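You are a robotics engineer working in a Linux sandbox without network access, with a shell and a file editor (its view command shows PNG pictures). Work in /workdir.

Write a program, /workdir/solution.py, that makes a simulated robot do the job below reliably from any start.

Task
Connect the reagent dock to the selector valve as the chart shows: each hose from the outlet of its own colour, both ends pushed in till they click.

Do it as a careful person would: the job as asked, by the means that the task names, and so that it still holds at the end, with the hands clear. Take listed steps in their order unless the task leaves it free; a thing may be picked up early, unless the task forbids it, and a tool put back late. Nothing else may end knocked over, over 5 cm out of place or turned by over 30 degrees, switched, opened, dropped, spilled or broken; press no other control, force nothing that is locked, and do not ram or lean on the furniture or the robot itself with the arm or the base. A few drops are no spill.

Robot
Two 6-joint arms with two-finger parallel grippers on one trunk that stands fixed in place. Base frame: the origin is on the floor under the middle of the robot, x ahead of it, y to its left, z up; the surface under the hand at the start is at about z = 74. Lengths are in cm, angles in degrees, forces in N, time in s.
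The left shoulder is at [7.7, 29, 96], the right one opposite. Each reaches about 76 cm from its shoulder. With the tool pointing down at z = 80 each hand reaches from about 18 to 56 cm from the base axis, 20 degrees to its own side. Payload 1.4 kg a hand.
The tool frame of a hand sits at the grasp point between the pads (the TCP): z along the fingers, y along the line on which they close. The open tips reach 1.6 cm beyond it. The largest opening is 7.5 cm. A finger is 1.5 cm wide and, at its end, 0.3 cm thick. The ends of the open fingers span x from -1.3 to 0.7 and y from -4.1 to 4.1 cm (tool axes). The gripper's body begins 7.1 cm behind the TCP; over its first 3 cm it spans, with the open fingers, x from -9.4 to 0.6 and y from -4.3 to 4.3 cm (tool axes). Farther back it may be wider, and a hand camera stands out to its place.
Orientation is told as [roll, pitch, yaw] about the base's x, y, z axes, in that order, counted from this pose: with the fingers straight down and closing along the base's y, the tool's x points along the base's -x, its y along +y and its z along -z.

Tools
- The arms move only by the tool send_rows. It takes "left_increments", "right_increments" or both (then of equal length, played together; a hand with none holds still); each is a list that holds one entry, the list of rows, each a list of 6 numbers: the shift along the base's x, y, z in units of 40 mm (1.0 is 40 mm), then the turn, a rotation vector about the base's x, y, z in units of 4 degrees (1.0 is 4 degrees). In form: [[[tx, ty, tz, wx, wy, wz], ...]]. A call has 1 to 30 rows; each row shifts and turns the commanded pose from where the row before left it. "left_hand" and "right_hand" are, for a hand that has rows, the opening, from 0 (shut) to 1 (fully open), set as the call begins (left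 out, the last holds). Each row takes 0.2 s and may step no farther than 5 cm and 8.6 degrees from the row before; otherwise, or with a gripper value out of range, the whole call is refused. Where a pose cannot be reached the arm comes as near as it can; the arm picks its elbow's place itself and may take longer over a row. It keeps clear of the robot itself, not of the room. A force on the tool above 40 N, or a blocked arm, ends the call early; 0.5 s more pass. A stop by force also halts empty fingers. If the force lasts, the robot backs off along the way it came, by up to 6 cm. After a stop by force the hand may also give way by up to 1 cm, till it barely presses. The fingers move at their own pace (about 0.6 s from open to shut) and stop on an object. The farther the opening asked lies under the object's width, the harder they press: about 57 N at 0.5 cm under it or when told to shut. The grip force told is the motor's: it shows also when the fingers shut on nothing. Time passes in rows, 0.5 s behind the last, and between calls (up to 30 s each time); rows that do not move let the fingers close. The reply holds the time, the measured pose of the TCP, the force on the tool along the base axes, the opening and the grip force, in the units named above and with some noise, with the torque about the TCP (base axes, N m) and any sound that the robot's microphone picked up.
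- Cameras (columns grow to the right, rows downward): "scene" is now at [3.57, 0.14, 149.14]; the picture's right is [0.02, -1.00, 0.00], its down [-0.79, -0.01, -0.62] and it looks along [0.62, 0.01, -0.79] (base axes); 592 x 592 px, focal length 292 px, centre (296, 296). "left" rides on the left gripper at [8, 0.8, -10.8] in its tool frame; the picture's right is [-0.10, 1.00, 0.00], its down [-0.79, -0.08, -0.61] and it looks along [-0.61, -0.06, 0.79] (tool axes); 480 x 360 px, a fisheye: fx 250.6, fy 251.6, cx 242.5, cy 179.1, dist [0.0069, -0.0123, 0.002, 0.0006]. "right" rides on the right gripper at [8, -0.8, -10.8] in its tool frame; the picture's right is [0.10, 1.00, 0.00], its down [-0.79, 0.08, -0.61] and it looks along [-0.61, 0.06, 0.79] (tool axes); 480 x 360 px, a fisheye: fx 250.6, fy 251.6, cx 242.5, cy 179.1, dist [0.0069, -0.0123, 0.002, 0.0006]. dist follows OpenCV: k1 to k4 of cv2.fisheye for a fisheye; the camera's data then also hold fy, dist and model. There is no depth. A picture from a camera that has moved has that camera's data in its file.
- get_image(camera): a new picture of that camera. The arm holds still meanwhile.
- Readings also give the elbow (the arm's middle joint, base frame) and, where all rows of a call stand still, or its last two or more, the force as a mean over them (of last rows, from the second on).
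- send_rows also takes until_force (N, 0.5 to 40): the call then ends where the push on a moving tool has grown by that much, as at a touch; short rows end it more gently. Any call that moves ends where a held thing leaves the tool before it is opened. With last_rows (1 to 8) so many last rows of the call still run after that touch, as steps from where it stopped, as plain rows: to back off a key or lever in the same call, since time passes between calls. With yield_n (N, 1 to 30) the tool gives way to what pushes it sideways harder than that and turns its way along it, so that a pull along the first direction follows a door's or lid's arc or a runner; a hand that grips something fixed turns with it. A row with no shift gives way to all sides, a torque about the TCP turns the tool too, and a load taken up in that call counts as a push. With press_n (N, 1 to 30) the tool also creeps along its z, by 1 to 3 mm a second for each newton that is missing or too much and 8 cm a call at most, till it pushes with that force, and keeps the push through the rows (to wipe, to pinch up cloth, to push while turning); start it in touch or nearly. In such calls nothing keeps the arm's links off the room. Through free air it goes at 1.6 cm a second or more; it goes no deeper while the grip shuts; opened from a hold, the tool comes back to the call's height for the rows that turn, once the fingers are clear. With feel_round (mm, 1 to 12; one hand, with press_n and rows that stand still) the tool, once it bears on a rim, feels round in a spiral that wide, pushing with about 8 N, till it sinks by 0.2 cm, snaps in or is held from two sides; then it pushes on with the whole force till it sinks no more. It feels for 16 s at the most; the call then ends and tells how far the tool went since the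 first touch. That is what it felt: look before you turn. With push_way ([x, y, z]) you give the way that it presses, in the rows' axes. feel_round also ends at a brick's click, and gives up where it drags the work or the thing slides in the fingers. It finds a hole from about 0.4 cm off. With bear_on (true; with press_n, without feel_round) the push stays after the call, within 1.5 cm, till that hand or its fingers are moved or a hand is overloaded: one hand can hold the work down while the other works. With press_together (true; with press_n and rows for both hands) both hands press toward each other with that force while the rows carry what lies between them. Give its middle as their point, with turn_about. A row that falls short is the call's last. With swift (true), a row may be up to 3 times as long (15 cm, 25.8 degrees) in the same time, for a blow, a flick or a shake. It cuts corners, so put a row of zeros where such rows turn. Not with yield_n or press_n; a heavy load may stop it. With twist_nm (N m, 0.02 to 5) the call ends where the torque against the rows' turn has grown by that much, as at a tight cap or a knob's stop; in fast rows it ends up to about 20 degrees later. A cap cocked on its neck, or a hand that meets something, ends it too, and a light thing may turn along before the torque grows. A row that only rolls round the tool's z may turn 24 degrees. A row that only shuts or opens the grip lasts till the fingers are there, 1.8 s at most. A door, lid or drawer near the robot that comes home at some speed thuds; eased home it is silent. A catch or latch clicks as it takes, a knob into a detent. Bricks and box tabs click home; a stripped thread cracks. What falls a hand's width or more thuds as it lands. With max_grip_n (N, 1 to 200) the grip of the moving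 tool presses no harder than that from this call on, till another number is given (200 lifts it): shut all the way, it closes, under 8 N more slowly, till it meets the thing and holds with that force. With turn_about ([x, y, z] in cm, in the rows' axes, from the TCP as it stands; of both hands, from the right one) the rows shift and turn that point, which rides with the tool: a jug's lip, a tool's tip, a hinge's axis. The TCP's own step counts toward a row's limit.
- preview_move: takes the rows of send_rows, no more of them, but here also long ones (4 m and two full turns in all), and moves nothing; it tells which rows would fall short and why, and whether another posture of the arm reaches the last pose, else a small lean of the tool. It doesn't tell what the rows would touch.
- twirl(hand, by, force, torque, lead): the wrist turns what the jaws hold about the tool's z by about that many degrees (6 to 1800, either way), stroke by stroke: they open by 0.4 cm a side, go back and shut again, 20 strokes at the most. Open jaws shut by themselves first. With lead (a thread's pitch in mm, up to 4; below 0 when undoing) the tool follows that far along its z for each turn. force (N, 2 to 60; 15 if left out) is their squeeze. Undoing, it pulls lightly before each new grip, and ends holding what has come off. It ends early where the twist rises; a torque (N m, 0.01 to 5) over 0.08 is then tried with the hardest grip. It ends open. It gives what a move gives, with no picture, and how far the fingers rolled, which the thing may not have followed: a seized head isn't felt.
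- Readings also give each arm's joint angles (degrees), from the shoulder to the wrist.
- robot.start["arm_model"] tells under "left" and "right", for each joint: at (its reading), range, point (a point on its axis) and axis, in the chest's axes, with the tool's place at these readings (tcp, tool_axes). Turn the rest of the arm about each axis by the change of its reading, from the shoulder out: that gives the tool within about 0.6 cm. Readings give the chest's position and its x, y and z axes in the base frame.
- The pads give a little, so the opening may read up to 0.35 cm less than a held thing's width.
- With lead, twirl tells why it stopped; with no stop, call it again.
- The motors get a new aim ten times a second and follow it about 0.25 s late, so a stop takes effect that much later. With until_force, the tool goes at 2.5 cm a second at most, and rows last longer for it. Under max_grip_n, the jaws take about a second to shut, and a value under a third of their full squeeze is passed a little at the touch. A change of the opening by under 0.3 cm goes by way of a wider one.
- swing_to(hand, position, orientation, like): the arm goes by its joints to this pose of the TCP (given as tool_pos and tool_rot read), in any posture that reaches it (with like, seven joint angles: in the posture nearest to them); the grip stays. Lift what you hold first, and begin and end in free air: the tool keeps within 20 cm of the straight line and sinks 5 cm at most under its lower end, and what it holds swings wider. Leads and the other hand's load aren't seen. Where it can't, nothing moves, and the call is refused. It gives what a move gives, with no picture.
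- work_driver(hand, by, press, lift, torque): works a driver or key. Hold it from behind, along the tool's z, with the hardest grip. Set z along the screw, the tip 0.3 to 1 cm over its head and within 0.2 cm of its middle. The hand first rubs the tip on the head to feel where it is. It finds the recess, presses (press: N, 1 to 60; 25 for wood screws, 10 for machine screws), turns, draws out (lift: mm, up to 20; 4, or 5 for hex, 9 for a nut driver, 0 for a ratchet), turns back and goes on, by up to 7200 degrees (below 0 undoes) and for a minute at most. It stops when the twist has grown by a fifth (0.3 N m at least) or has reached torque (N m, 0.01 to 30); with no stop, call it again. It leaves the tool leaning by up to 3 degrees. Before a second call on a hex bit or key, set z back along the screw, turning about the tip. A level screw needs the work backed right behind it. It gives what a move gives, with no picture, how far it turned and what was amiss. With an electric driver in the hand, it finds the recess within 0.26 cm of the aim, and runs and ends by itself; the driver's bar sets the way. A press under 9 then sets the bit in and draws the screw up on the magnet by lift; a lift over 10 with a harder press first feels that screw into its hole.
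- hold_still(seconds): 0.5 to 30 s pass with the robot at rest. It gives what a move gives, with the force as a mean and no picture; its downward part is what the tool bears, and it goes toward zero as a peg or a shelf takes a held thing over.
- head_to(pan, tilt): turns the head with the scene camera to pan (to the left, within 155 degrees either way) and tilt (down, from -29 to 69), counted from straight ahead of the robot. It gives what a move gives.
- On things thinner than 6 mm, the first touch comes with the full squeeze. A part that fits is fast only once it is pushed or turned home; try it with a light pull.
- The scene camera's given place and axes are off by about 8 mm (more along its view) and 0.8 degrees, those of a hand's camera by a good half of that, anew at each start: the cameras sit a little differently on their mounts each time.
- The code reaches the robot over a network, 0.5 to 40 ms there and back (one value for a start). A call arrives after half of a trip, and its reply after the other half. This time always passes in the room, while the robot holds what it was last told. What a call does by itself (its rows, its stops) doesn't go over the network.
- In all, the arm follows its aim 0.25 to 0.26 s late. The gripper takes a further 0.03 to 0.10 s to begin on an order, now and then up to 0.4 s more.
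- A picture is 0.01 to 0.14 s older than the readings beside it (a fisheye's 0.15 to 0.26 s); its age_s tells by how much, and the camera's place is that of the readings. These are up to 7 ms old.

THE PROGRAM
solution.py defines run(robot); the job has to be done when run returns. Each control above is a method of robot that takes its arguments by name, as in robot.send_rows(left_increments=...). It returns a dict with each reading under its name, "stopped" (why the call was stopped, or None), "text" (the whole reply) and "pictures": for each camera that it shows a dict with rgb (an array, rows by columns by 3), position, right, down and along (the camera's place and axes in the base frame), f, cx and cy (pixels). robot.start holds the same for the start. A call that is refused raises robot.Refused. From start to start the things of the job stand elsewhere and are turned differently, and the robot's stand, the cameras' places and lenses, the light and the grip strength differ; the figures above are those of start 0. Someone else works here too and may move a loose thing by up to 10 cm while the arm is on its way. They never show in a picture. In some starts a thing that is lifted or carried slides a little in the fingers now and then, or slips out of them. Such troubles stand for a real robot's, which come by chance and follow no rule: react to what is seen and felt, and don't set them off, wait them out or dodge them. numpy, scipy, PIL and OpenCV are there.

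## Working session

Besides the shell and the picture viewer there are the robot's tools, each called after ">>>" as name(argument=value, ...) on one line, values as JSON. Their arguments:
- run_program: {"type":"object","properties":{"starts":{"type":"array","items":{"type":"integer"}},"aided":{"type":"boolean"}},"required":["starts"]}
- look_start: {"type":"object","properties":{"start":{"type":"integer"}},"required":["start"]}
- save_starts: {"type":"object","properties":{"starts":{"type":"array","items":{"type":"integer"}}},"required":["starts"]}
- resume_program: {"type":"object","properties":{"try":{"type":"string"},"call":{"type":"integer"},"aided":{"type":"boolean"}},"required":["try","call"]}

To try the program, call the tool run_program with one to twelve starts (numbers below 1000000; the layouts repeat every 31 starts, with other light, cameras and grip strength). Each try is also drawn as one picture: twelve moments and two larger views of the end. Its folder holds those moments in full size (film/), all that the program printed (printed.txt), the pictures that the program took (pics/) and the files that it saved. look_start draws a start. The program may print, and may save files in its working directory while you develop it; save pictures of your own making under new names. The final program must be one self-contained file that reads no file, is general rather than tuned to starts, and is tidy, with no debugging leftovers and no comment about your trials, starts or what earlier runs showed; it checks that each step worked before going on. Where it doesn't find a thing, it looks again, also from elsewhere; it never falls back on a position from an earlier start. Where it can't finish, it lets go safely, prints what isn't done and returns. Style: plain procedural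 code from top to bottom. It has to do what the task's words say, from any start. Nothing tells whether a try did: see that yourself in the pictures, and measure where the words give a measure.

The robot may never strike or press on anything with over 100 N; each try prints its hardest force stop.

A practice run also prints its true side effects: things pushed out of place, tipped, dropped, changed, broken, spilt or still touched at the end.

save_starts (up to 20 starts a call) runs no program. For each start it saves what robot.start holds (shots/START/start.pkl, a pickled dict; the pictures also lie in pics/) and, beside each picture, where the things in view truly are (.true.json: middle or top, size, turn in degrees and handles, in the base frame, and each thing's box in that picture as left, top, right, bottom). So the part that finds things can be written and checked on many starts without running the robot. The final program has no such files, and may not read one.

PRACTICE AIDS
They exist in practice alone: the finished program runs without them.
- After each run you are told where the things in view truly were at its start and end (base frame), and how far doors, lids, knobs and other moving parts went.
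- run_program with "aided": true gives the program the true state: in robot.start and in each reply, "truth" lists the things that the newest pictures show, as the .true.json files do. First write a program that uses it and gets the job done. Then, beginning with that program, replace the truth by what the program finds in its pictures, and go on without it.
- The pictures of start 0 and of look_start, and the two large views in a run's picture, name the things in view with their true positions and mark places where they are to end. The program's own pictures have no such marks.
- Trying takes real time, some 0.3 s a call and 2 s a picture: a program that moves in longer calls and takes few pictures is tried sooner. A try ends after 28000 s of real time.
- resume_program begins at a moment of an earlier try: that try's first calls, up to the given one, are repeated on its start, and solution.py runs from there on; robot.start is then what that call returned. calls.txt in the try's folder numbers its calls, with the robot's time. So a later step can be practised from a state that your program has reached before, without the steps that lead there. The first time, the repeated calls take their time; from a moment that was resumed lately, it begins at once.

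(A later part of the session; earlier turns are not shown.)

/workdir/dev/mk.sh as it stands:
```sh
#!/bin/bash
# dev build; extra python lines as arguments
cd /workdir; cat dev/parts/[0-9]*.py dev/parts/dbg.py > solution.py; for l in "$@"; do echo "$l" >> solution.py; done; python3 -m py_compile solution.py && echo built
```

```bash
cd /workdir && cat dev/parts/30_plan.py dev/parts/40_act.py dev/parts/dbg.py
```

```text
# ---------------------------------------------------------------- planning

def grip_pose(coupling, grip):
    """The tool's pose for pinching a lying coupling, and the way in which the tool leaves it."""
    heading, tilt = coupling["heading"] + 180.0 * grip["flip"], grip["tilt"]
    leaning = turn(grip["lean"] * level(heading))
    below = 1.6 * np.cos(np.radians(tilt)) + 0.35 * np.sin(np.radians(tilt)) - RADIUS
    place = coupling["middle"] - (0.17 + 0.016 * tilt) * level(heading) + below * leaning @ UP
    return place, leaning @ tool_axes(0, tilt, heading - 180.0), leaning @ UP


def plug_pose(port, yaw, nose, tilt=np.eye(3), pitch=GRIP_TILT - 90.0):
    """The tool's pose that has the held coupling upright with its nose (tool axes) at this place."""
    axes = turn(np.degrees(np.cross(UP, tilt @ UP))) @ tool_axes(0, pitch, yaw)
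    return port - axes @ nose, axes


def gripper_outline():
    """Points on the half-open gripper and its camera, in tool axes."""
    fingers = [(x, side * (1.6 + 2.35 * part), 1.6 - 8.7 * part) for side in (-1, 1)
               for part in np.linspace(0, 1, 8) for x in (0.7, 0.2 - 4.4 * part, -0.35 - 8.7 * part)]
    body = [(x, y, z) for x in (0.6, -4.4, -9.4) for y in (-4.5, 0.0, 4.5) for z in (-7.1, -10.1)]
    camera = [(8.0 + x, y, -10.8 + z) for x in (-2, 4) for y in (-3, 3) for z in (-4, 2)]
    return np.array(fingers + body + camera)


def room(place, axes):
    """How far the gripper in this pose keeps from the dock and the valve."""
    points = place + gripper_outline() @ axes.T
    gaps = []
    for device in state["devices"].values():
        ahead = (points - device["middle"]) @ level(device["facing"]) + device["front"]
        across = np.abs((points - device["middle"]) @ level(device["facing"] + 90.0)) - device["width"] / 2
        gaps.append(np.max([-ahead, ahead - device["depth"], across, points[:, 2] - TOP - 0.6], 0).min())
    return min(gaps)


def reaches(hand, place, axes):
    return inverse(hand, place, axes, None, 4.0)[1] < 0.05


def can_grip(coupling, grip):
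    place, axes, out = grip_pose(coupling, grip)
    return room(place, axes) > 0.6 and all(reaches(grip["hand"], place + rise * out, axes) for rise in (0.0, 6.0))


def plug_yaw(hand, name, colour):
    """The way that this hand can face while it plugs this port, or None if it cannot reach it."""
    device = state["devices"][name]
    known = device.setdefault("yaws", {})
    if (hand, colour) not in known:
        port, nose = ports_of(device)[device["port"][colour]], np.array([3.6, 0.0, 2.7])
        yaws = device["facing"] - SIDE[hand] * np.array([0.0, 8.0, 16.0, 24.0, 32.0])
        known[hand, colour] = next((yaw for yaw in yaws if all(
            reaches(hand, *plug_pose(port + ahead * level(yaw) + rise * UP, yaw, nose))
            for ahead, rise in ((2.0, -2.5), (-6.0, 7.0)))), None)
    return known[hand, colour]


def plugging_grip(coupling, name):
    """The best grip from which this coupling can go straight into the device, or None."""
    grips = []
    for hand in HANDS:
        yaw = plug_yaw(hand, name, coupling["colour"])
        if yaw is not None:
            askew = abs(yaw - state["devices"][name]["facing"])
            grips += [dict(hand=hand, tilt=GRIP_TILT, flip=False, lean=lean, cost=abs(lean) / 8.0 + askew / 12.0)
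                      for lean in (0.0, -8.0, 8.0, -16.0, 16.0)]
    return next((grip for grip in sorted(grips, key=lambda grip: grip["cost"]) if can_grip(coupling, grip)), None)


def crowding(coupling, picture):
    """How much of the other hoses lies where the fingers would come down."""
    along, across = np.mgrid[-2.4:2.5:0.3, -1.8:1.9:0.3]
    places = (coupling["middle"] + along[..., None] * level(coupling["heading"])
              + across[..., None] * level(coupling["heading"] + 90.0))
    others = sum(sample(picture["share"][colour], to_pixels(picture, places))
                 for colour in COLOURS if colour != coupling["colour"])
    return float(np.nan_to_num(others).clip(0.1).mean() - 0.1)


def free_spots(coupling, picture):
    """Places on the table to which a coupling can be drawn, the best first."""
    dock, valve = state["devices"]["dock"], state["devices"]["valve"]
    row = min(dock["middle"][0], valve["middle"][0])
    trail = coupling["middle"] - 15.0 * level(coupling["heading"])
    anchors = [ports_of(device)[device["port"][coupling["colour"]]] for name, device in state["devices"].items()
               if name not in state["open"][coupling["colour"]]]
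    spots = []
    for x in np.arange(row - 22.0, row - 8.0, 1.5):
        for y in np.arange(valve["middle"][1] - 22.0, dock["middle"][1] + 22.0, 2.0):
            middle = np.array([x, y, TABLE + RADIUS])
            spot = dict(coupling, middle=middle, heading=heading_of(middle - trail))
            way = np.linalg.norm(middle - coupling["middle"])
            if way > 3.0 and all(np.linalg.norm(middle - port) < HOSE_REACH for port in anchors):
                slack = max(0.0, 15.0 - np.linalg.norm(middle - trail))
                spot["cost"] = (way + 2.0 * slack + 150.0 * crowding(spot, picture)
                                + abs(wrap(spot["heading"] - coupling["heading"])) / 8.0)
                spots.append(spot)
    return sorted(spots, key=lambda spot: spot["cost"])


def plan_shift(coupling, name, picture):
    """A grip for a coupling that lies badly, and a spot for it from which it can be taken for plugging."""
    grips = [dict(hand=hand, tilt=tilt, flip=flip, lean=lean) for lean in (0.0, -10.0, 10.0, -20.0, 20.0)
             for tilt in (0.0, 12.0, GRIP_TILT) for flip in (False, True) for hand in HANDS]
    grips = [grip for grip in grips if can_grip(coupling, grip)][:4]
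    for spot in free_spots(coupling, picture)[:150] if grips else []:
        strays = [dict(spot, middle=spot["middle"] + [1.5, side, 0.0], heading=spot["heading"] + 8.0 * side)
                  for side in (-1.5, 1.5)]
        if all(plugging_grip(stray, name) for stray in strays):
            for grip in grips:
                if can_grip(spot, grip):
                    return grip, spot
    return None


def after_drag(coupling, port):
    """Where a hose's free end will lie once the other end is in this port."""
    away = (coupling["middle"] - port) * [1, 1, 0]
    drag = np.linalg.norm(away) - HOSE_REACH + 1.0
    if drag < 2.0:
        return coupling, 0.0
    return dict(coupling, middle=coupling["middle"] - drag * unit(away), heading=heading_of(away)), drag


def loose_couplings(picture):
    """The couplings that lie on the table, by colour, from left to right."""
    devices = state["devices"].values()
    row = min(device["middle"][0] for device in devices)
    loose = {}
    for colour, ends in state["open"].items():
        if ends:
            share = without_devices(picture, picture["share"][colour], devices)
            found = find_couplings(picture, share, (row - 34.0, -55.0), (row + 20.0, 68.0), cell=0.25)[:len(ends)]
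            loose[colour] = sorted((dict(end, colour=colour) for end in found), key=lambda end: -end["middle"][1])
    return loose


def next_steps(picture):
    """What could be done next, the best first: a loose coupling and the device that it is to go into."""
    steps = []
    for colour, ends in loose_couplings(picture).items():
        names = state["open"][colour]
        if len(ends) < len(names):
            between = np.mean([device["middle"][1] for device in state["devices"].values()])
            names = ["dock" if end["middle"][1] > between else "valve" for end in ends]
        for i, (end, name) in enumerate(zip(ends, names)):
            grip = plugging_grip(end, name)
            cost = grip["cost"] if grip else 5.0
            if len(ends) == 2:
                device = state["devices"][name]
                other, drag = after_drag(ends[1 - i], ports_of(device)[device["port"][colour]])
                other_grip = plugging_grip(other, names[1 - i])
                cost += 0.1 * drag + (other_grip["cost"] if other_grip else 5.0)
            rank = -100.0 * (len(state["open"][colour]) == 1) - np.mean([end["middle"][0] for end in ends])
            steps.append(dict(coupling=end, name=name, grip=grip, order=(rank + 40.0 * state["failures"][colour], cost)))
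    return sorted(steps, key=lambda step: step["order"])


# ---------------------------------------------------------------- taking and laying down

def holds(hand):
    return 0.9 < gap(hand) < 1.5


def look_for(hand, coupling, reach):
    """Finds a lying coupling anew with the hand's camera, within so far of where it is expected."""
    picture, middle = photo(hand), coupling["middle"]
    share = picture["share"][coupling["colour"]]
    found = find_couplings(picture, share, middle - reach - 5.0, middle + reach + 5.0, middle[2], 0.15)
    for near in sorted(found, key=lambda near: np.linalg.norm(near["middle"] - middle)):
        if np.linalg.norm(near["middle"] - middle) < reach:
            if reach < 2.0 and abs(wrap(near["heading"] - coupling["heading"])) > 90.0:
                near["heading"] += 180.0
            fitted = fit_coupling(picture, coupling["colour"], near["middle"], near["heading"])
            dbg('  look', fitted and (fitted['middle'], round(fitted['heading'])), 'score', near['score'], near['sure'], 'agree', state['fit'][1], 'true', truth(coupling['colour'] + ' coupling', middle))  # DBG
            if fitted:
                return dict(coupling, **fitted), picture
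    raise Trouble("the %s coupling is not where it was" % coupling["colour"])


def finger_room(picture, coupling, side):
    """How far from the coupling's axis a finger may come down on this side without taking in a neighbour."""
    along, across = np.mgrid[-1.6:1.5:0.2, 0.9:2.25:0.1]
    places = (coupling["middle"] - 0.4 * UP + along[..., None] * level(coupling["heading"])
              + side * across[..., None] * level(coupling["heading"] + 90.0))
    others = sum(sample(picture["share"][colour], to_pixels(picture, places))
                 for colour in COLOURS if colour != coupling["colour"])
    taken = across[0][(others > 0.5).sum(0) > 1]
    return float(np.clip(taken.min() - 0.55, 1.0, 1.6)) if len(taken) else 1.6


def take(coupling, grip):
    """Pinches a lying coupling. Returns the coupling as it lies in the shut fingers."""
    hand = grip["hand"]
    place, axes, out = grip_pose(coupling, grip)
    sweep_to(hand, place + 7.0 * out + (CLEAR - place[2] - 7.0) * UP, axes, **{hand + "_hand": 0.45})
    go(hand, place + 7.0 * out, axes, rest=3)
    seen, picture = look_for(hand, coupling, 6.0)
    if abs(wrap(seen["heading"] - coupling["heading"])) > 35.0 or np.linalg.norm(seen["middle"] - coupling["middle"]) > 4.5:
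        raise Trouble("the %s coupling does not lie as it seemed to" % coupling["colour"])
    rooms = [finger_room(picture, seen, side) for side in (1.0, -1.0)]
    aside = (rooms[0] - rooms[1]) / 2.0 * level(seen["heading"] + 90.0)
    dbg('  rooms', rooms)  # DBG
    place, axes, out = grip_pose(seen, grip)
    go(hand, place + aside + 2.2 * out, axes, rest=3, **{hand + "_hand": sum(rooms) / 7.5})
    for _ in range(4):
        seen, _ = look_for(hand, seen, 1.9)
        place, axes, out = grip_pose(seen, grip)
        off = place + aside - tool_pose(hand)[0]
        height = -off @ out
        along, across = abs(off @ level(seen["heading"])), abs(off @ axes[:, 1])
        dbg('  off', height, along, across)  # DBG
        if height < 0.3 + 0.03 * abs(grip["lean"]) and along < 0.4 and across < 0.5:
            break
        if along > 0.3 or across > min(rooms) - RADIUS - 0.1:
            go(hand, place + aside + 1.6 * out, axes, step=1.5)
        go(hand, place + aside - 0.35 * UP, axes, step=0.8, rest=3)
    play({hand: []}, 5, **{hand + "_hand": 0.0})
    if not holds(hand):
        raise Trouble("the fingers did not get the %s coupling" % coupling["colour"])
    seen, _ = look_for(hand, dict(seen, middle=seen["middle"] + aside), 1.9)
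    return seen


def lay_down(hand, grip, spot, hold):
    """Lays the held coupling, whose middle is at hold (tool axes), on the table and lets go."""
    _, axes, out = grip_pose(spot, grip)
    place = spot["middle"] - axes @ hold
    go(hand, place + 2.5 * UP, axes, step=2.5, rest=0)
    for _ in range(5):
        go(hand, place - 0.3 * UP, axes, step=1.0)
        if tool_pose(hand)[0][2] > place[2] + 0.05:
            break
        place = place - 0.7 * UP
    play({hand: []}, 3, **{hand + "_hand": 0.36})
    go(hand, tool_pose(hand)[0] + 4.0 * out, axes, step=2.0, rest=0)


def shift(coupling, grip, spot):
    """Draws a coupling that lies badly to a better spot."""
    hand = grip["hand"]
    seen = take(coupling, grip)
    place, axes = tool_pose(hand)
    go(hand, place + 2.5 * UP, axes, step=1.5, rest=0)
    spot = dict(spot, middle=spot["middle"] + seen["middle"] - coupling["middle"])
    lay_down(hand, grip, spot, axes.T @ (seen["middle"] - place))


# ---------------------------------------------------------------- plugging

def nose_place(hand, nose):
    place, axes = tool_pose(hand)
    return place + axes @ nose


def sight_port(hand, device, index, yaw, nose):
    """Brings the nose just over a port, looking ever closer. Returns the port and the tilt as the hand has them."""
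    ports, tilt = ports_of(device) + device.setdefault("bias", {}).get(hand, 0.0), np.eye(3)
    sweep_to(hand, *plug_pose(ports[index] - 8.0 * level(yaw) + 8.0 * UP, yaw, nose, tilt, GRIP_TILT - 82.0))
    for back, rise, dip in ((5.5, 6.0, 8.0), (6.5, 8.0, 14.0), (4.0, 6.5, 18.0)):
        go(hand, *plug_pose(ports[index] - back * level(yaw) + rise * UP, yaw, nose, tilt, GRIP_TILT - 90.0 + dip), rest=3)
        seen = locate_ports(photo(hand), device, ports, tilt, 1.0)
        dbg('  wide', seen and (seen[0][index], turn_vector(seen[1])), state.get('fit', [0, 0])[:2])  # DBG
        if seen:
            break
    else:
        raise Trouble("the ports of the %s cannot be made out" % device["name"])
    ports, tilt = seen
    device["bias"][hand] = ports[index] - ports_of(device)[index]
    for back, rise, scope in ((2.5, 3.5, 0.35), (0.7, 1.7, 0.15)):
        settle(hand, *plug_pose(ports[index] - back * level(yaw) + rise * UP, yaw, nose, tilt), 0.15 * back + 0.1)
        seen = locate_ports(photo(hand), device, ports, tilt, scope)
        dbg('  near', seen and (seen[0][index], turn_vector(seen[1])), state.get('fit', [0, 0])[:2], 'nose', nose_place(hand, nose), 'true', truth(state['colour'] + ' coupling', ports[index]))  # DBG
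        if seen:
            ports, tilt = seen
    return ports[index], tilt


def feel_for_hole(hand, port, yaw, nose, tilt):
    """Slides the nose forward over the port under a light push. True once it has dropped in."""
    ahead, side = level(yaw), level(yaw + 90.0)
    go(hand, *plug_pose(port - 0.7 * ahead + 0.5 * UP, yaw, nose, tilt), step=1.0)
    q, steer, track = posture(hand), 0.0, []
    for along in np.arange(-0.6, 1.01, 0.2):
        wanted, _ = inverse(hand, *plug_pose(port + along * ahead + steer * side - 0.1 * UP, yaw, nose, tilt), q)
        aim = with_lead(hand, q, [wanted])[0]
        push = push_lead(hand, wanted, -4.0 * UP, nose)
        play({hand: [aim + push] if track else [aim + 0.3 * push, aim + 0.65 * push, aim + push]}, 1)
        q, off = wanted, nose_place(hand, nose) - port
        steer -= 0.6 * (off @ side)
        track.append((off @ ahead, off[2]))
        dbg('    feel', along, np.array([off @ ahead, off @ side, off[2]]), truth(state['colour'] + ' coupling', port))  # DBG
        if off[2] < max(height for _, height in track) - 0.24 or (len(track) > 3 and track[-1][0] < track[-3][0] + 0.08):
            return True
    return False


def push_home(hand, yaw, nose, tilt):
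    """Pushes the coupling down its port. True once it has clicked."""
    clicks = state["clicks"]
    place, axes = plug_pose(nose_place(hand, nose), yaw, nose, tilt)
    q, _ = inverse(hand, place, axes, posture(hand))
    push = push_lead(hand, q, -11.0 * UP, nose)
    led, led_axes, _ = forward(hand, q + push)
    push *= min(1.0, 9.5 / np.linalg.norm(led - place), 17.0 / np.linalg.norm(turn_vector(led_axes @ axes.T)))
    play({hand: [q + part * push for part in (0.6, 0.8, 1.0)]}, 1)
    for force in (16.0, 26.0):
        dbg('    push', nose_place(hand, nose), state['reading'][hand + '_force'], truth(state['colour'] + ' coupling', place), extra())  # DBG
        if state["clicks"] == clicks:
            reply = take_reply(state["robot"].send_rows(
                **{hand + "_increments": [[[0.0] * 6] * 6]}, press_n=force, push_way=[0.0, 0.0, -1.0]))
            if reply["stopped"]:
                state[hand]["aim"] = posture(hand)
    play({hand: [posture(hand)]}, 1)
    dbg('    ease', nose_place(hand, nose), state['reading'][hand + '_force'], truth(state['colour'] + ' coupling', place), extra())  # DBG
    return state["clicks"] > clicks


def let_go(hand):
    """Opens the fingers and backs them away from a plugged coupling."""
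    play({hand: [posture(hand)]}, 2, **{hand + "_hand": 0.36})
    place, axes = tool_pose(hand)
    go(hand, place - 6.0 * axes[:, 2] + UP, axes, step=2.0, rest=0)


def plug(coupling, grip, name):
    """Takes a coupling from the table and pushes it into its port till it clicks."""
    hand, colour, device = grip["hand"], coupling["colour"], state["devices"][name]
    index, yaw = device["port"][colour], plug_yaw(hand, name, colour)
    seen = take(coupling, grip)
    place, axes = tool_pose(hand)
    along = np.array([np.cos(np.radians(GRIP_TILT)), 0.0, np.sin(np.radians(GRIP_TILT))])
    nose = axes.T @ (seen["middle"] + (BODY / 2 + NOSE) * level(seen["heading"]) - place)
    dbg('  held', axes.T @ (seen['middle'] - place), 'ahead', (seen['middle'] - place) @ level(seen['heading']), 'below', (place - seen['middle'])[2], 'nose', nose, 'gap', gap(hand))  # DBG
    if not 0.25 < (nose - FINGERTIP) @ along - NOSE < 1.5:
        raise Trouble("the %s coupling sits badly in the fingers" % colour)
    toward = unit((ports_of(device)[index] - place) * [0, 1, 0])
    lifted = place + (CLEAR - place[2]) * UP + 2.0 * toward
    go(hand, place + 3.0 * UP, axes, step=1.5, rest=0)
    go(hand, lifted, axes, rest=0)
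    for aside in (0.0, 0.3, -0.3, 0.0):
        port, tilt = sight_port(hand, device, index, yaw, nose)
        if not holds(hand):
            raise Trouble("the %s coupling has slipped out" % colour)
        if feel_for_hole(hand, port + aside * level(yaw + 90.0), yaw, nose, tilt) and push_home(hand, yaw, nose, tilt):
            state["open"][colour].remove(name)
            let_go(hand)
            return
        go(hand, *plug_pose(nose_place(hand, nose) + 3.0 * UP, yaw, nose, tilt), step=1.5)
    raise Trouble("the %s coupling did not click into the %s" % (colour, name))


def recover(hand, coupling, picture):
    """After a failed step: lays down what the hand still holds, and opens it."""
    place, axes = tool_pose(hand)
    if holds(hand) and place[2] > TABLE + 4.0:
        go(hand, place + max(CLEAR - place[2], 0.0) * UP, axes, rest=0)
        for spot in free_spots(coupling, picture):
            grip = dict(hand=hand, tilt=GRIP_TILT, flip=False, lean=0.0)
            if can_grip(spot, grip):
                down, down_axes, _ = grip_pose(spot, grip)
                sweep_to(hand, down + (CLEAR - down[2]) * UP, down_axes)
                lay_down(hand, grip, spot, down_axes.T @ (spot["middle"] - down))
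                return
    play({hand: [posture(hand)]}, 3, **{hand + "_hand": 0.4})


# ---------------------------------------------------------------- the job

def get_ready():
    """Takes both hands aside and learns where their cameras really sit."""
    for hand in HANDS:
        state[hand] = build_arm(state["robot"].start, hand)
    play({hand: line_to(hand, PARK[hand], tool_axes(0, 0, 0), joints(hand)) for hand in HANDS}, 3,
         left_hand=0.0, right_hand=0.0)
    backgrounds = {hand: photo(hand) for hand in HANDS}
    play({hand: [] for hand in HANDS}, 6, left_hand=1.0, right_hand=1.0)
    for hand in HANDS:
        moved = camera_shift(hand, backgrounds[hand])
        dbg('camera shift', hand, moved)  # DBG
        if moved is not None:
            state[hand]["camera_shift"] = moved
    play({hand: [] for hand in HANDS}, 2, left_hand=0.45, right_hand=0.45)


def survey():
    """Finds the dock, the valve and each colour's two ports. False if it cannot."""
    for pan, tilt in ((0, 52), (8, 44), (-8, 58), (16, 50), (-16, 50)):
        take_reply(state["robot"].head_to(pan=pan, tilt=tilt))
        picture = photo("scene")
        dock, valve = find_device(picture, "dock"), find_device(picture, "valve")
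        if dock and valve:
            dock["port"], valve["port"] = outlet_colours(picture, dock), read_chart(picture, dock)
            dbg('survey', dock, valve)  # DBG
            if dock["port"] and valve["port"]:
                state["devices"] = dict(dock=dock, valve=valve)
                return True
    return False


def connect_one():
    """Looks at the table and does the next step. False if it sees nothing that it could do."""
    picture = photo("scene")
    for step in next_steps(picture):
        coupling, name, grip = step["coupling"], step["name"], step["grip"]
        moving = None if grip else plan_shift(coupling, name, picture)
        dbg('STEP', coupling['colour'], name, coupling['middle'], coupling['heading'], grip, moving and (moving[0], moving[1]['middle'], moving[1]['heading']), 'true', truth(coupling['colour'] + ' coupling', coupling['middle']))  # DBG
        state['colour'] = coupling['colour']  # DBG
        if not grip and not moving:
            continue
        hand = (grip or moving[0])["hand"]
        try:
            if grip:
                plug(coupling, grip, name)
            else:
                shift(coupling, *moving)
        except Trouble as trouble:
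            print("Trying again:", trouble)
            dbg('TROUBLE', trouble)  # DBG
            state["failures"][coupling["colour"]] += 1
            recover(hand, coupling, picture)
        park(hand)
        dump()  # DBG
        return True
    return False


def run(robot):
    robot = Spy(robot)  # DBG
    state.update(robot=robot, reading=robot.start, clicks=0, failures=dict.fromkeys(COLOURS, 0),
                 open={colour: list(DEVICES) for colour in COLOURS})
    try:  # DBG
        work()  # DBG
    finally:  # DBG
        dbg('END', state['open'], state['failures']); dump()  # DBG


def work():  # DBG
    get_ready()
    if not survey():
        print("Not done: the dock, the valve or the chart could not be made out.")
        return
    for _ in range(STEPS):
        if not any(state["open"].values()) or not connect_one():
            break
    photo('scene')  # DBG
    for colour, names in state["open"].items():
        for name in names:
            print("Not done: the %s hose is not in the %s." % (colour, name))

import pickle as _pk, time as _tm, os as _os
LOG = []
REPLAY = None
_T0 = _tm.time()
def dbg(*a):
    with open('dbg.txt', 'a') as f:
        with np.printoptions(precision=2, suppress=True, linewidth=250):
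            print('%4d %5.0f %6.1f' % (len(LOG)-1, _tm.time()-_T0, state.get('reading', {}).get('t', 0)), *[round(float(x),2) if isinstance(x,(float,np.floating)) else x for x in a], file=f)
class Spy:
    def __init__(s, robot):
        s.r = robot; s.Refused = robot.Refused; s.old = []
        if REPLAY: s.old = _pk.load(open('/workdir/%s/log.pkl' % REPLAY[0], 'rb'))[:REPLAY[1]+1]
        s.start = s.old[0][2] if s.old else robot.start
        LOG.append(('start', {}, s.start)); s.truth = s.start.get('truth', [])
    def __getattr__(s, name):
        def call(**kw):
            if len(LOG) < len(s.old):
                n, kw, r = s.old[len(LOG)]
                assert n == name, (n, name, len(LOG))
            else:
                r = getattr(s.r, name)(**kw)
            LOG.append((name, kw, r)); s.truth = r.get('truth', [])
            return r
        return call
def truth(name, near):
    ts = sorted([t for t in state['robot'].truth if t['name']==name], key=lambda t: np.linalg.norm(np.array(t['centre'])-near))
    return (ts[0]['centre'], ts[0]['yaw'], ts[0]['tilt']) if ts else None
def dump(): _pk.dump(LOG, open('log.pkl', 'wb'))
def extra(): return [l for l in state['reading']['text'].split('\n') if not l.startswith(('left_','right_','left j','right j','chest','head','t:'))]
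```

```bash
cd /workdir && dev/mk.sh
```

```text
built
```

>>> run_program(starts=[0,1,4,11], aided=true)

```text
start 0: the program crashed; ended at 22 s after 17 calls; force stops 0; side effects: none; picture: runs/018_start0/film.png
truly, at the start (base frame, cm): blue hose middle [32.1, -3.8, 74.4]; blue coupling middle [29.7, 22.5, 74.7], turned -12.0 degrees; blue coupling middle [34.5, -30.3, 74.6], turned -11.0 degrees; green hose middle [45.4, -6.1, 74.3]; green coupling middle [42.5, 20.5, 74.7], turned 2.0 degrees; green coupling middle [48.5, -32.6, 74.6], turned -5.0 degrees; red hose middle [32.3, 6.8, 74.3]; red coupling middle [32.2, 33.8, 74.7], turned 10.0 degrees; red coupling middle [29.7, -20.0, 74.6], turned 1.0 degrees; purple hose middle [45.0, 3.2, 74.3]; purple coupling middle [45.2, 30.5, 74.7], turned 0.0 degrees; purple coupling middle [44.0, -23.9, 74.6], turned -2.0 degrees; orange hose middle [40.0, 11.6, 74.3]; orange coupling middle [39.5, 38.9, 74.7], turned 2.0 degrees; orange coupling middle [41.0, -15.6, 74.6], turned 2.0 degrees; reagent dock middle [59.0, 19.1, 77.3], turned -88.0 degrees
truly, at the end (base frame, cm): blue hose middle [32.1, -3.8, 74.4]; blue coupling middle [29.7, 22.5, 74.7], turned -12.0 degrees; blue coupling middle [34.5, -30.3, 74.6], turned -11.0 degrees; green hose middle [45.4, -6.1, 74.3]; green coupling middle [42.5, 20.5, 74.7], turned 2.0 degrees; green coupling middle [48.5, -32.6, 74.6], turned -5.0 degrees; red hose middle [32.3, 6.8, 74.3]; red coupling middle [32.2, 33.8, 74.7], turned 10.0 degrees; red coupling middle [29.7, -20.0, 74.6], turned 1.0 degrees; purple hose middle [45.0, 3.2, 74.3]; purple coupling middle [45.2, 30.5, 74.7], turned 0.0 degrees; purple coupling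 middle [44.0, -23.9, 74.6], turned -2.0 degrees; orange hose middle [40.0, 11.6, 74.3]; orange coupling middle [39.5, 38.9, 74.7], turned 2.0 degrees; orange coupling middle [41.0, -15.6, 74.6], turned 2.0 degrees; head block middle [35.0, 57.6, 74.7], turned -90.0 degrees
Trying again: the green coupling does not lie as it seemed to
Traceback (most recent call last):
  File "solution.py", line 1035, in run
    work()  # DBG
    ~~~~^^
  File "solution.py", line 1046, in work
    if not any(state["open"].values()) or not connect_one():
                                              ~~~~~~~~~~~^^
  File "solution.py", line 1024, in connect_one
    park(hand)
    ~~~~^^^^^^
  File "solution.py", line 242, in park
    take_reply(state["robot"].swing_to(hand=hand, position=place.tolist(), orientation=[0.0, 0.0, 0.0], like=like))
               ~~~~~~~~~~~~~~~~~~~~~~~^^^^^^^^^^^^^^^^^^^^^^^^^^^^^^^^^^^^^^^^^^^^^^^^^^^^^^^^^^^^^^^^^^^^^^^^^^^^
  File "solution.py", line 1073, in call
    r = getattr(s.r, name)(**kw)
Refused: it found no way there; nothing moved

start 1: the program crashed; ended at 68 s after 52 calls; force stops 1, the hardest at 40 N; side effects: none; picture: runs/018_start1/film.png
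truly, at the start (base frame, cm): blue hose middle [36.8, 7.0, 74.3]; blue coupling middle [37.0, 34.3, 74.7], turned 1.0 degrees; blue coupling middle [37.0, -20.3, 74.6], turned 0.0 degrees; green hose middle [43.5, 3.0, 74.3]; green coupling middle [43.8, 30.3, 74.7], turned 1.0 degrees; green coupling middle [43.8, -24.3, 74.6], turned 0.0 degrees; red hose middle [29.3, 5.0, 74.3]; red coupling middle [27.7, 32.3, 74.7], turned 5.0 degrees; red coupling middle [31.3, -22.1, 74.6], turned 4.0 degrees; purple hose middle [46.9, 5.0, 74.3]; purple coupling middle [47.2, 32.3, 74.7], turned 1.0 degrees; purple coupling middle [47.2, -22.3, 74.6], turned 0.0 degrees; orange hose middle [37.6, -4.3, 74.4]; orange coupling middle [31.1, 21.6, 74.6], turned -178.0 degrees; orange coupling middle [42.8, -30.3, 74.7], turned 180.0 degrees; reagent dock middle [58.6, 21.4, 77.3], turned -87.0 degrees
truly, at the end (base frame, cm): blue hose middle [36.8, 7.0, 74.3]; blue coupling middle [37.0, 34.3, 74.7], turned 1.0 degrees; blue coupling middle [37.0, -20.3, 74.6], turned 0.0 degrees; green hose middle [44.8, 3.7, 74.5]; green coupling middle [45.0, 31.0, 74.6], turned 8.0 degrees; green coupling middle [44.7, -23.5, 74.6], turned 0.0 degrees; red hose middle [29.3, 5.0, 74.3]; red coupling middle [27.7, 32.3, 74.7], turned 5.0 degrees; red coupling middle [31.3, -22.1, 74.6], turned 4.0 degrees; purple hose middle [52.8, 2.0, 79.2]; purple coupling middle [54.7, 16.0, 81.4], turned 162.0 degrees; purple coupling middle [47.1, -20.1, 74.6], turned 4.0 degrees; orange hose middle [37.6, -4.3, 74.3]; orange coupling middle [31.1, 21.6, 74.6], turned -178.0 degrees; orange coupling middle [42.7, -30.4, 74.7], turned -180.0 degrees; head block middle [35.0, 57.6, 74.7],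 turned -90.0 degrees
Trying again: the arm was stopped: stopped in row 2 (left hand): the force on the tool passed its limit at 40 N (the readings are from after the stop); the commanded pose is now the measured one
Traceback (most recent call last):
  File "solution.py", line 1035, in run
    work()  # DBG
    ~~~~^^
  File "solution.py", line 1046, in work
    if not any(state["open"].values()) or not connect_one():
                                              ~~~~~~~~~~~^^
  File "solution.py", line 1024, in connect_one
    park(hand)
    ~~~~^^^^^^
  File "solution.py", line 242, in park
    take_reply(state["robot"].swing_to(hand=hand, position=place.tolist(), orientation=[0.0, 0.0, 0.0], like=like))
               ~~~~~~~~~~~~~~~~~~~~~~~^^^^^^^^^^^^^^^^^^^^^^^^^^^^^^^^^^^^^^^^^^^^^^^^^^^^^^^^^^^^^^^^^^^^^^^^^^^^
  File "solution.py", line 1073, in call
    r = getattr(s.r, name)(**kw)
Refused: it found no way there; nothing moved

start 4: the program crashed; ended at 41 s after 32 calls; force stops 0; side effects: none; picture: runs/018_start4/film.png
truly, at the start (base frame, cm): blue hose middle [30.0, 22.2, 74.3]; blue coupling middle [29.3, 49.5, 74.7], turned 3.0 degrees; blue coupling middle [31.1, -5.0, 74.6], turned 2.0 degrees; green hose middle [40.3, 8.4, 74.5]; green coupling middle [33.3, 33.1, 74.8], turned -148.0 degrees; green coupling middle [42.0, -18.7, 74.7], turned -175.0 degrees; red hose middle [25.8, 10.2, 74.3]; red coupling middle [24.4, 37.4, 74.7], turned 5.0 degrees; red coupling middle [27.7, -17.0, 74.6], turned 4.0 degrees; purple hose middle [40.0, 18.9, 74.3]; purple coupling middle [38.2, 45.9, 74.6], turned -172.0 degrees; purple coupling middle [39.4, -8.1, 74.7], turned -175.0 degrees; orange hose middle [33.7,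 14.4, 74.3]; orange coupling middle [34.5, 41.7, 74.7], turned 0.0 degrees; orange coupling middle [33.5, -12.8, 74.6], turned -1.0 degrees; reagent dock middle [52.7, 29.8, 77.3], turned -86.0 degrees
truly, at the end (base frame, cm): blue hose middle [30.0, 22.2, 74.3]; blue coupling middle [29.3, 49.5, 74.7], turned 3.0 degrees; blue coupling middle [31.1, -5.0, 74.6], turned 2.0 degrees; green hose middle [40.4, 8.4, 74.5]; green coupling middle [33.3, 33.1, 74.8], turned -148.0 degrees; green coupling middle [42.0, -18.7, 74.6], turned -176.0 degrees; red hose middle [25.8, 10.2, 74.3]; red coupling middle [24.4, 37.4, 74.7], turned 5.0 degrees; red coupling middle [27.7, -17.0, 74.6], turned 4.0 degrees; purple hose middle [38.9, 23.7, 74.3]; purple coupling middle [32.6, 49.7, 74.7], turned 31.0 degrees; purple coupling middle [40.2, -3.5, 74.6], turned -6.0 degrees; orange hose middle [33.7, 14.4, 74.3]; orange coupling middle [34.5, 41.7, 74.7], turned 0.0 degrees; orange coupling middle [33.5, -12.8, 74.6], turned -1.0 degrees; reagent dock middle [52.7, 29.8, 77.3], turned -86.0 degrees
Traceback (most recent call last):
  File "solution.py", line 1035, in run
    work()  # DBG
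    ~~~~^^
  File "solution.py", line 1046, in work
    if not any(state["open"].values()) or not connect_one():
                                              ~~~~~~~~~~~^^
  File "solution.py", line 1024, in connect_one
    park(hand)
    ~~~~^^^^^^
  File "solution.py", line 242, in park
    take_reply(state["robot"].swing_to(hand=hand, position=place.tolist(), orientation=[0.0, 0.0, 0.0], like=like))
               ~~~~~~~~~~~~~~~~~~~~~~~^^^^^^^^^^^^^^^^^^^^^^^^^^^^^^^^^^^^^^^^^^^^^^^^^^^^^^^^^^^^^^^^^^^^^^^^^^^^
  File "solution.py", line 1073, in call
    r = getattr(s.r, name)(**kw)
Refused: it found no way there; nothing moved

start 11: the program crashed; ended at 34 s after 28 calls; force stops 1, the hardest at 40 N; side effects: none; picture: runs/018_start11/film.png
truly, at the start (base frame, cm): blue hose middle [31.7, 12.0, 74.3]; blue coupling middle [32.0, 39.3, 74.7], turned 1.0 degrees; blue coupling middle [32.0, -15.3, 74.6], turned 0.0 degrees; green hose middle [38.5, 8.0, 74.3]; green coupling middle [38.8, 35.3, 74.7], turned 1.0 degrees; green coupling middle [38.8, -19.3, 74.6], turned 0.0 degrees; red hose middle [29.2, -0.8, 74.3]; red coupling middle [25.2, 26.2, 74.7], turned 10.0 degrees; red coupling middle [33.7, -27.7, 74.6], turned 9.0 degrees; purple hose middle [42.2, 14.8, 74.3]; purple coupling middle [42.7, 42.0, 74.7], turned 0.0 degrees; purple coupling middle [42.3, -12.5, 74.6], turned 0.0 degrees; orange hose middle [35.5, 16.1, 74.3]; orange coupling middle [35.8, 43.3, 74.7], turned 1.0 degrees; orange coupling middle [35.6, -11.2, 74.6], turned 0.0 degrees; reagent dock middle [53.3, 25.4, 77.3], turned -88.0 degrees
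truly, at the end (base frame, cm): blue hose middle [31.7, 12.0, 74.3]; blue coupling middle [32.0, 39.3, 74.7], turned 1.0 degrees; blue coupling middle [32.0, -15.3, 74.6], turned 0.0 degrees; green hose middle [38.7, 8.2, 74.3]; green coupling middle [39.0, 35.5, 74.7], turned 1.0 degrees; green coupling middle [38.7, -19.1, 74.6], turned -1.0 degrees; red hose middle [29.2, -0.8, 74.3]; red coupling middle [25.2, 26.2, 74.7], turned 10.0 degrees; red coupling middle [33.7, -27.7, 74.6], turned 9.0 degrees; purple hose middle [42.2, 14.9, 74.3]; purple coupling middle [42.4, 42.2, 74.7], turned 0.0 degrees; purple coupling middle [42.3, -12.4, 74.6], turned -1.0 degrees; orange hose middle [35.5, 16.1, 74.3]; orange coupling middle [35.8, 43.3, 74.7], turned 1.0 degrees; orange coupling middle [35.6, -11.2, 74.6], turned 0.0 degrees; head block middle [30.0, 62.6, 74.7], turned -90.0 degrees
Trying again: the arm was stopped: stopped in row 1 (left hand): the force on the tool passed its limit at 40 N (the readings are from after the stop); the commanded pose is now the measured one
Traceback (most recent call last):
  File "solution.py", line 1035, in run
    work()  # DBG
    ~~~~^^
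  File "solution.py", line 1046, in work
    if not any(state["open"].values()) or not connect_one():
                                              ~~~~~~~~~~~^^
  File "solution.py", line 1024, in connect_one
    park(hand)
    ~~~~^^^^^^
  File "solution.py", line 242, in park
    take_reply(state["robot"].swing_to(hand=hand, position=place.tolist(), orientation=[0.0, 0.0, 0.0], like=like))
               ~~~~~~~~~~~~~~~~~~~~~~~^^^^^^^^^^^^^^^^^^^^^^^^^^^^^^^^^^^^^^^^^^^^^^^^^^^^^^^^^^^^^^^^^^^^^^^^^^^^
  File "solution.py", line 1073, in call
    r = getattr(s.r, name)(**kw)
Refused: it found no way there; nothing moved
```

```bash
cd /workdir && for s in 0 1 4 11; do echo == $s; grep -v survey runs/018_start$s/dbg.txt | cut -c1-260; done
```

```text
== 0
   5     8    5.2 camera shift left [0.19 0.11 0.71]
   6     9    5.2 camera shift right [-0.76 -0.38  1.02]
  10    19    7.6 STEP green valve [ 49.5  -33.75  74.7 ] -105.0 None ({'hand': 'right', 'tilt': 0.0, 'flip': False, 'lean': 0.0}, array([ 39. , -32.6,  74.7]), -137.15554048143997) true ([48.5, -32.6, 74.6], -5.0, 90)
  13    28   16.2   look (array([ 48.82, -30.77,  71.04]), -97) score 0.93 1.19 agree 0.72 true ([48.5, -32.6, 74.6], -5.0, 90)
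  13    28   16.2 TROUBLE the green coupling does not lie as it seemed to
  16    33   22.0 END {'blue': ['dock', 'valve'], 'green': ['dock', 'valve'], 'red': ['dock', 'valve'], 'purple': ['dock', 'valve'], 'orange': ['dock', 'valve']} {'blue': 0, 'green': 1, 'red': 0, 'purple': 0, 'orange': 0}
== 1
   5     8    5.8 camera shift left [ 0.29 -0.47 -0.51]
   6    10    5.8 camera shift right [-0.58  0.11  0.64]
  10    20    8.7 STEP purple dock [49.   31.75 74.7 ] 90.0 {'hand': 'left', 'tilt': 27.0, 'flip': False, 'lean': -16.0, 'cost': np.float64(2.0)} None true ([47.2, 32.3, 74.7], 1.0, 90)
  13    28   18.4   look (array([46.96, 32.11, 72.68]), 92) score 0.92 -1.2 agree 1.0 true ([47.2, 32.3, 74.7], 1.0, 90)
  13    28   18.4   rooms [1.6, 1.6]
  15    32   20.2   look (array([46.73, 32.62, 72.9 ]), 94) score 0.97 -1.16 agree 1.0 true ([47.2, 32.3, 74.7], 1.0, 90)
  15    32   20.2   off 2.21 0.35 0.08
  18    41   23.6   look (array([47.15, 32.68, 72.84]), 91) score 0.97 -1.13 agree 0.88 true ([47.6, 32.3, 74.7], -1.0, 90)
  18    41   23.6   off 1.36 0.25 1.0
  21    50   26.7   look (array([47.1 , 32.73, 72.81]), 91) score 0.94 -1.17 agree 1.0 true ([47.6, 32.3, 74.7], -1.0, 90)
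  21    50   26.7   off 1.28 0.23 0.83
  24    64   29.9   look (array([47.14, 32.76, 72.78]), 91) score 0.94 -1.14 agree 1.0 true ([47.6, 32.3, 74.7], -1.0, 90)
  24    64   29.9   off 1.45 0.26 0.79
  27    74   33.5   look (array([47.44, 32.78, 72.73]), 89) score 0.98 -1.18 agree 1.0 true ([48.0, 32.3, 74.7], -4.0, 90)
  27    74   33.5   held [-0.5  -0.22  2.27] ahead 0.7 below 2.2 nose [ 1.84 -0.2   3.62] gap 1.24
  32   103   41.6   wide (array([55.23, 15.25, 80.25]), array([-4.65, -0.1 , -0.63])) (np.float64(0.9312872240301324), array([1., 1., 1., 1., 1.]))
  35   111   45.2   near (array([55.22, 15.24, 80.7 ]), array([-4.37, -0.76, -1.26])) (np.float64(0.9649616907373628), array([0.97, 0.97, 0.97, 1.  , 1.  ])) nose [52.5  15.13 83.31] true ([51.7, 15.8, 85.4], 148.0, 7)
  37   116   46.8   near (array([55.17, 15.59, 80.52]), array([-4.36, -0.53, -1.29])) (np.float64(0.8364399061312882), array([0.83, 0.81, 0.94, 0.94, 0.72])) nose [54.53 15.02 82.41] true ([53.7, 15.4, 84.6], 148.0, 8)
  39   123   49.7     feel -0.6 [-0.83  0.02 -0.3 ] ([53.6, 16.0, 82.7], 148.0, 7)
  40   125   50.7     feel -0.4 [-0.8   0.05 -0.33] ([53.7, 16.0, 82.7], 148.0, 7)
  41   129   51.6     feel -0.2 [-0.69  0.04 -0.35] ([53.8, 16.0, 82.6], 148.0, 7)
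  42   132   52.5     feel 0.0 [-0.47  0.03 -0.34] ([54.0, 16.0, 82.7], 148.0, 7)
  43   136   53.5     feel 0.2 [-0.13  0.   -0.65] ([54.3, 16.0, 82.3], 148.0, 6)
  44   138   54.8     push [54.87 15.56 79.59] [2.3, -2.0, 9.1] ([54.3, 16.0, 82.2], 148.0, 7) []
  45   141   56.6     push [54.96 15.61 79.11] [-6.0, -0.6, 19.2] ([54.4, 16.0, 81.9], 149.0, 7) []
  47   151   59.6     ease [56.17 15.83 78.85] [-22.7, 1.5, 23.4] ([54.8, 16.0, 81.4], 161.0, 4) []
  48   153   60.4 TROUBLE the arm was stopped: stopped in row 2 (left hand): the force on the tool passed its limit at 40 N (the readings are from after the stop); the commanded pose is now the measured one
  51   162   67.9 END {'blue': ['dock', 'valve'], 'green': ['dock', 'valve'], 'red': ['dock', 'valve'], 'purple': ['valve'], 'orange': ['dock', 'valve']} {'blue': 0, 'green': 0, 'red': 0, 'purple': 1, 'orange': 0}
== 4
   5     9    5.9 camera shift left [-0.1   0.19  0.3 ]
   6    10    5.9 camera shift right [-0.1  -0.46  1.09]
  10    20    8.8 STEP purple dock [39.6  46.25 74.7 ] 105.0 None ({'hand': 'left', 'tilt': 0.0, 'flip': False, 'lean': 0.0}, array([33.6, 50.2, 74.7]), 118.18899593969108) true ([38.2, 45.9, 74.6], -172.0, 90)
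  13    28   17.4   look (array([38.26, 45.85, 73.67]), 97) score 0.96 -1.3 agree 0.78 true ([38.2, 45.9, 74.6], -172.0, 90)
  13    28   17.4   rooms [1.6, 1.6]
  15    32   19.3   look (array([38.63, 46.09, 74.16]), 96) score 0.93 -0.81 agree 0.78 true ([38.7, 46.0, 74.7], 9.0, 90)
  15    32   19.3   off 1.59 0.15 0.6
  17    35   21.3   look (array([38.61, 46.16, 74.2 ]), 96) score 0.95 -0.83 agree 0.78 true ([38.7, 46.0, 74.7], 9.0, 90)
  17    35   21.3   off 0.49 0.24 0.63
  19    38   23.2   look (array([38.63, 46.18, 74.14]), 96) score 0.95 -0.87 agree 0.78 true ([38.7, 46.0, 74.7], 9.0, 90)
  19    38   23.2   off 0.51 0.25 0.62
  21    41   25.0   look (array([38.6 , 46.22, 74.14]), 96) score 0.95 -0.84 agree 0.78 true ([38.7, 46.0, 74.7], 9.0, 90)
  21    41   25.0   off 0.5 0.25 0.64
  24    47   28.5   look (array([38.61, 46.1 , 73.96]), 94) score 0.95 -0.74 agree 0.72 true ([38.8, 46.1, 74.7], 9.0, 89)
  31    72   41.1 END {'blue': ['dock', 'valve'], 'green': ['dock', 'valve'], 'red': ['dock', 'valve'], 'purple': ['dock', 'valve'], 'orange': ['dock', 'valve']} {'blue': 0, 'green': 0, 'red': 0, 'purple': 0, 'orange': 0}
== 11
   5     8    5.4 camera shift left [ 0.36 -0.58  0.36]
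   6     9    5.4 camera shift right [-0.46  0.21  0.94]
  10    19    7.9 STEP purple dock [42.55 43.   74.7 ] 82.5 {'hand': 'left', 'tilt': 27.0, 'flip': False, 'lean': -16.0, 'cost': np.float64(2.0)} None true ([42.7, 42.0, 74.7], 0.0, 90)
  13    26   16.2   look (array([43.25, 41.76, 73.68]), 89) score 0.98 -1.22 agree 1.0 true ([42.7, 42.0, 74.7], 0.0, 90)
  13    26   16.2   rooms [1.6, 1.6]
  15    29   18.1   look (array([42.63, 41.88, 74.05]), 89) score 0.99 -1.16 agree 1.0 true ([42.7, 42.0, 74.7], 0.0, 90)
  15    29   18.1   off 1.74 0.18 0.59
  17    34   20.1   look (array([42.4 , 42.24, 73.99]), 90) score 0.98 -1.13 agree 1.0 true ([42.7, 42.0, 74.7], 0.0, 90)
  17    34   20.1   off 1.31 0.31 0.63
  20    40   23.1   look (array([42.39, 42.28, 73.88]), 90) score 0.98 -1.12 agree 1.0 true ([42.7, 42.0, 74.7], 0.0, 90)
  20    40   23.1   off 1.32 0.17 0.43
  22    45   25.1   look (array([42.36, 42.28, 73.83]), 90) score 0.98 -1.08 agree 1.0 true ([42.7, 42.0, 74.7], 0.0, 90)
  22    45   25.1   off 1.33 0.14 0.47
  24    53   27.9 TROUBLE the arm was stopped: stopped in row 1 (left hand): the force on the tool passed its limit at 40 N (the readings are from after the stop); the commanded pose is now the measured one
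  27    67   34.1 END {'blue': ['dock', 'valve'], 'green': ['dock', 'valve'], 'red': ['dock', 'valve'], 'purple': ['dock', 'valve'], 'orange': ['dock', 'valve']} {'blue': 0, 'green': 0, 'red': 0, 'purple': 1, 'orange': 0}
```

```bash
cd /workdir && ls runs/018_start1/pics runs/018_start11/pics runs/018_start0/pics | tr '\n' ' '; cat dev/lib.py; cat dev/mont.py
```

```text
runs/018_start0/pics: 000_left.json 000_left.png 000_right.json 000_right.png 000_scene.json 000_scene.png 002_left.json 002_left.png 003_right.json 003_right.png 006_left.json 006_left.png 007_right.json 007_right.png 010_scene.json 010_scene.png 011_scene.json 011_scene.png 015_right.json 015_right.png  runs/018_start1/pics: 000_left.json 000_left.png 000_right.json 000_right.png 000_scene.json 000_scene.png 002_left.json 002_left.png 003_right.json 003_right.png 006_left.json 006_left.png 007_right.json 007_right.png 010_scene.json 010_scene.png 011_scene.json 011_scene.png 015_left.json 015_left.png 017_left.json 017_left.png 021_left.json 021_left.png 024_left.json 024_left.png 028_left.json 028_left.png 031_left.json 031_left.png 038_left.json 038_left.png 042_left.json 042_left.png 044_left.json 044_left.png  runs/018_start11/pics: 000_left.json 000_left.png 000_right.json 000_right.png 000_scene.json 000_scene.png 002_left.json 002_left.png 003_right.json 003_right.png 006_left.json 006_left.png 007_right.json 007_right.png 010_scene.json 010_scene.png 011_scene.json 011_scene.png 015_left.json 015_left.png 017_left.json 017_left.png 020_left.json 020_left.png 023_left.json 023_left.png 026_left.json 026_left.png import pickle,sys,glob,os
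for _f in sorted(glob.glob('/workdir/dev/parts/[0-9]*.py')): exec(compile(open(_f).read(),_f,'exec'))
np.set_printoptions(precision=2,suppress=True,linewidth=220)
def load(d):
    L=pickle.load(open(f'/workdir/runs/{d}/log.pkl','rb'))
    state.update(reading=L[0][2],clicks=0)
    if 'arm_model' in L[0][2]:
        for h in HANDS: state[h]=build_arm(L[0][2],h)
    return L
import json
def layout(s):
    T=[]
    for f in sorted(glob.glob(f'/workdir/shots/{s%31}/pics/*.true.json')):
        j=json.load(open(f)); j=j if isinstance(j,list) else j.get('things',j)
        for t in j:
            if not any(t['name']==o['name'] and np.linalg.norm(np.array(t['centre'])-o['centre'])<.5 for o in T): T.append(t)
    return T
class Fake:
    def __init__(s,pic): s.pic=pic
    def get_image(s,camera): return {'pictures':{camera:s.pic}}
def pics(L):
    for i,(n,k,r) in enumerate(L):
        if 'left_tool_pos' in r: state['reading']=r
        if n=='get_image':
            state['robot']=Fake(r['pictures'][k['camera']]); yield i,k['camera']
def draw(p,sc=2,g=.7):
    a=cv2.resize((255*(p['rgb'][...,::-1]/255.)**g).astype(np.uint8),None,fx=sc,fy=sc,interpolation=cv2.INTER_CUBIC)
    if 'fit' in state:
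        for q,k in zip(*state['fit'][3:]): cv2.circle(a,tuple(int(v) for v in (q+.5)*sc),1,(0,255,255) if k else (0,0,255),-1)
    return a
def sheet(ims,cols,f='/workdir/v/a.png'):
    ims=list(ims)
    while len(ims)%cols: ims.append(0*ims[0])
    cv2.imwrite(f,np.vstack([np.hstack(ims[i:i+cols]) for i in range(0,len(ims),cols)]))
def dbg(*a): pass
def truth(*a): return None
import sys,glob,cv2,numpy as np,os
# mont.py out cols scale files...
out,cols,sc=sys.argv[1],int(sys.argv[2]),float(sys.argv[3])
ims=[]
for f in sys.argv[4:]:
    a=cv2.imread(f)
    if a.shape[0]==592: a=a[110:470,56:536]
    elif a.shape[:2]!=(360,480): a=cv2.resize(a,(480,360))
    g=float(os.environ.get('G','1'))
    a=(255*(a/255.)**g).astype(np.uint8)
    a=cv2.resize(a,None,fx=sc,fy=sc,interpolation=cv2.INTER_CUBIC)
    cv2.putText(a,os.path.basename(f)[:-4],(4,14),0,.5,(0,255,255),1)
    ims.append(a)
while len(ims)%cols: ims.append(np.zeros_like(ims[0]))
cv2.imwrite(out,np.vstack([np.hstack(ims[i:i+cols]) for i in range(0,len(ims),cols)]))
```

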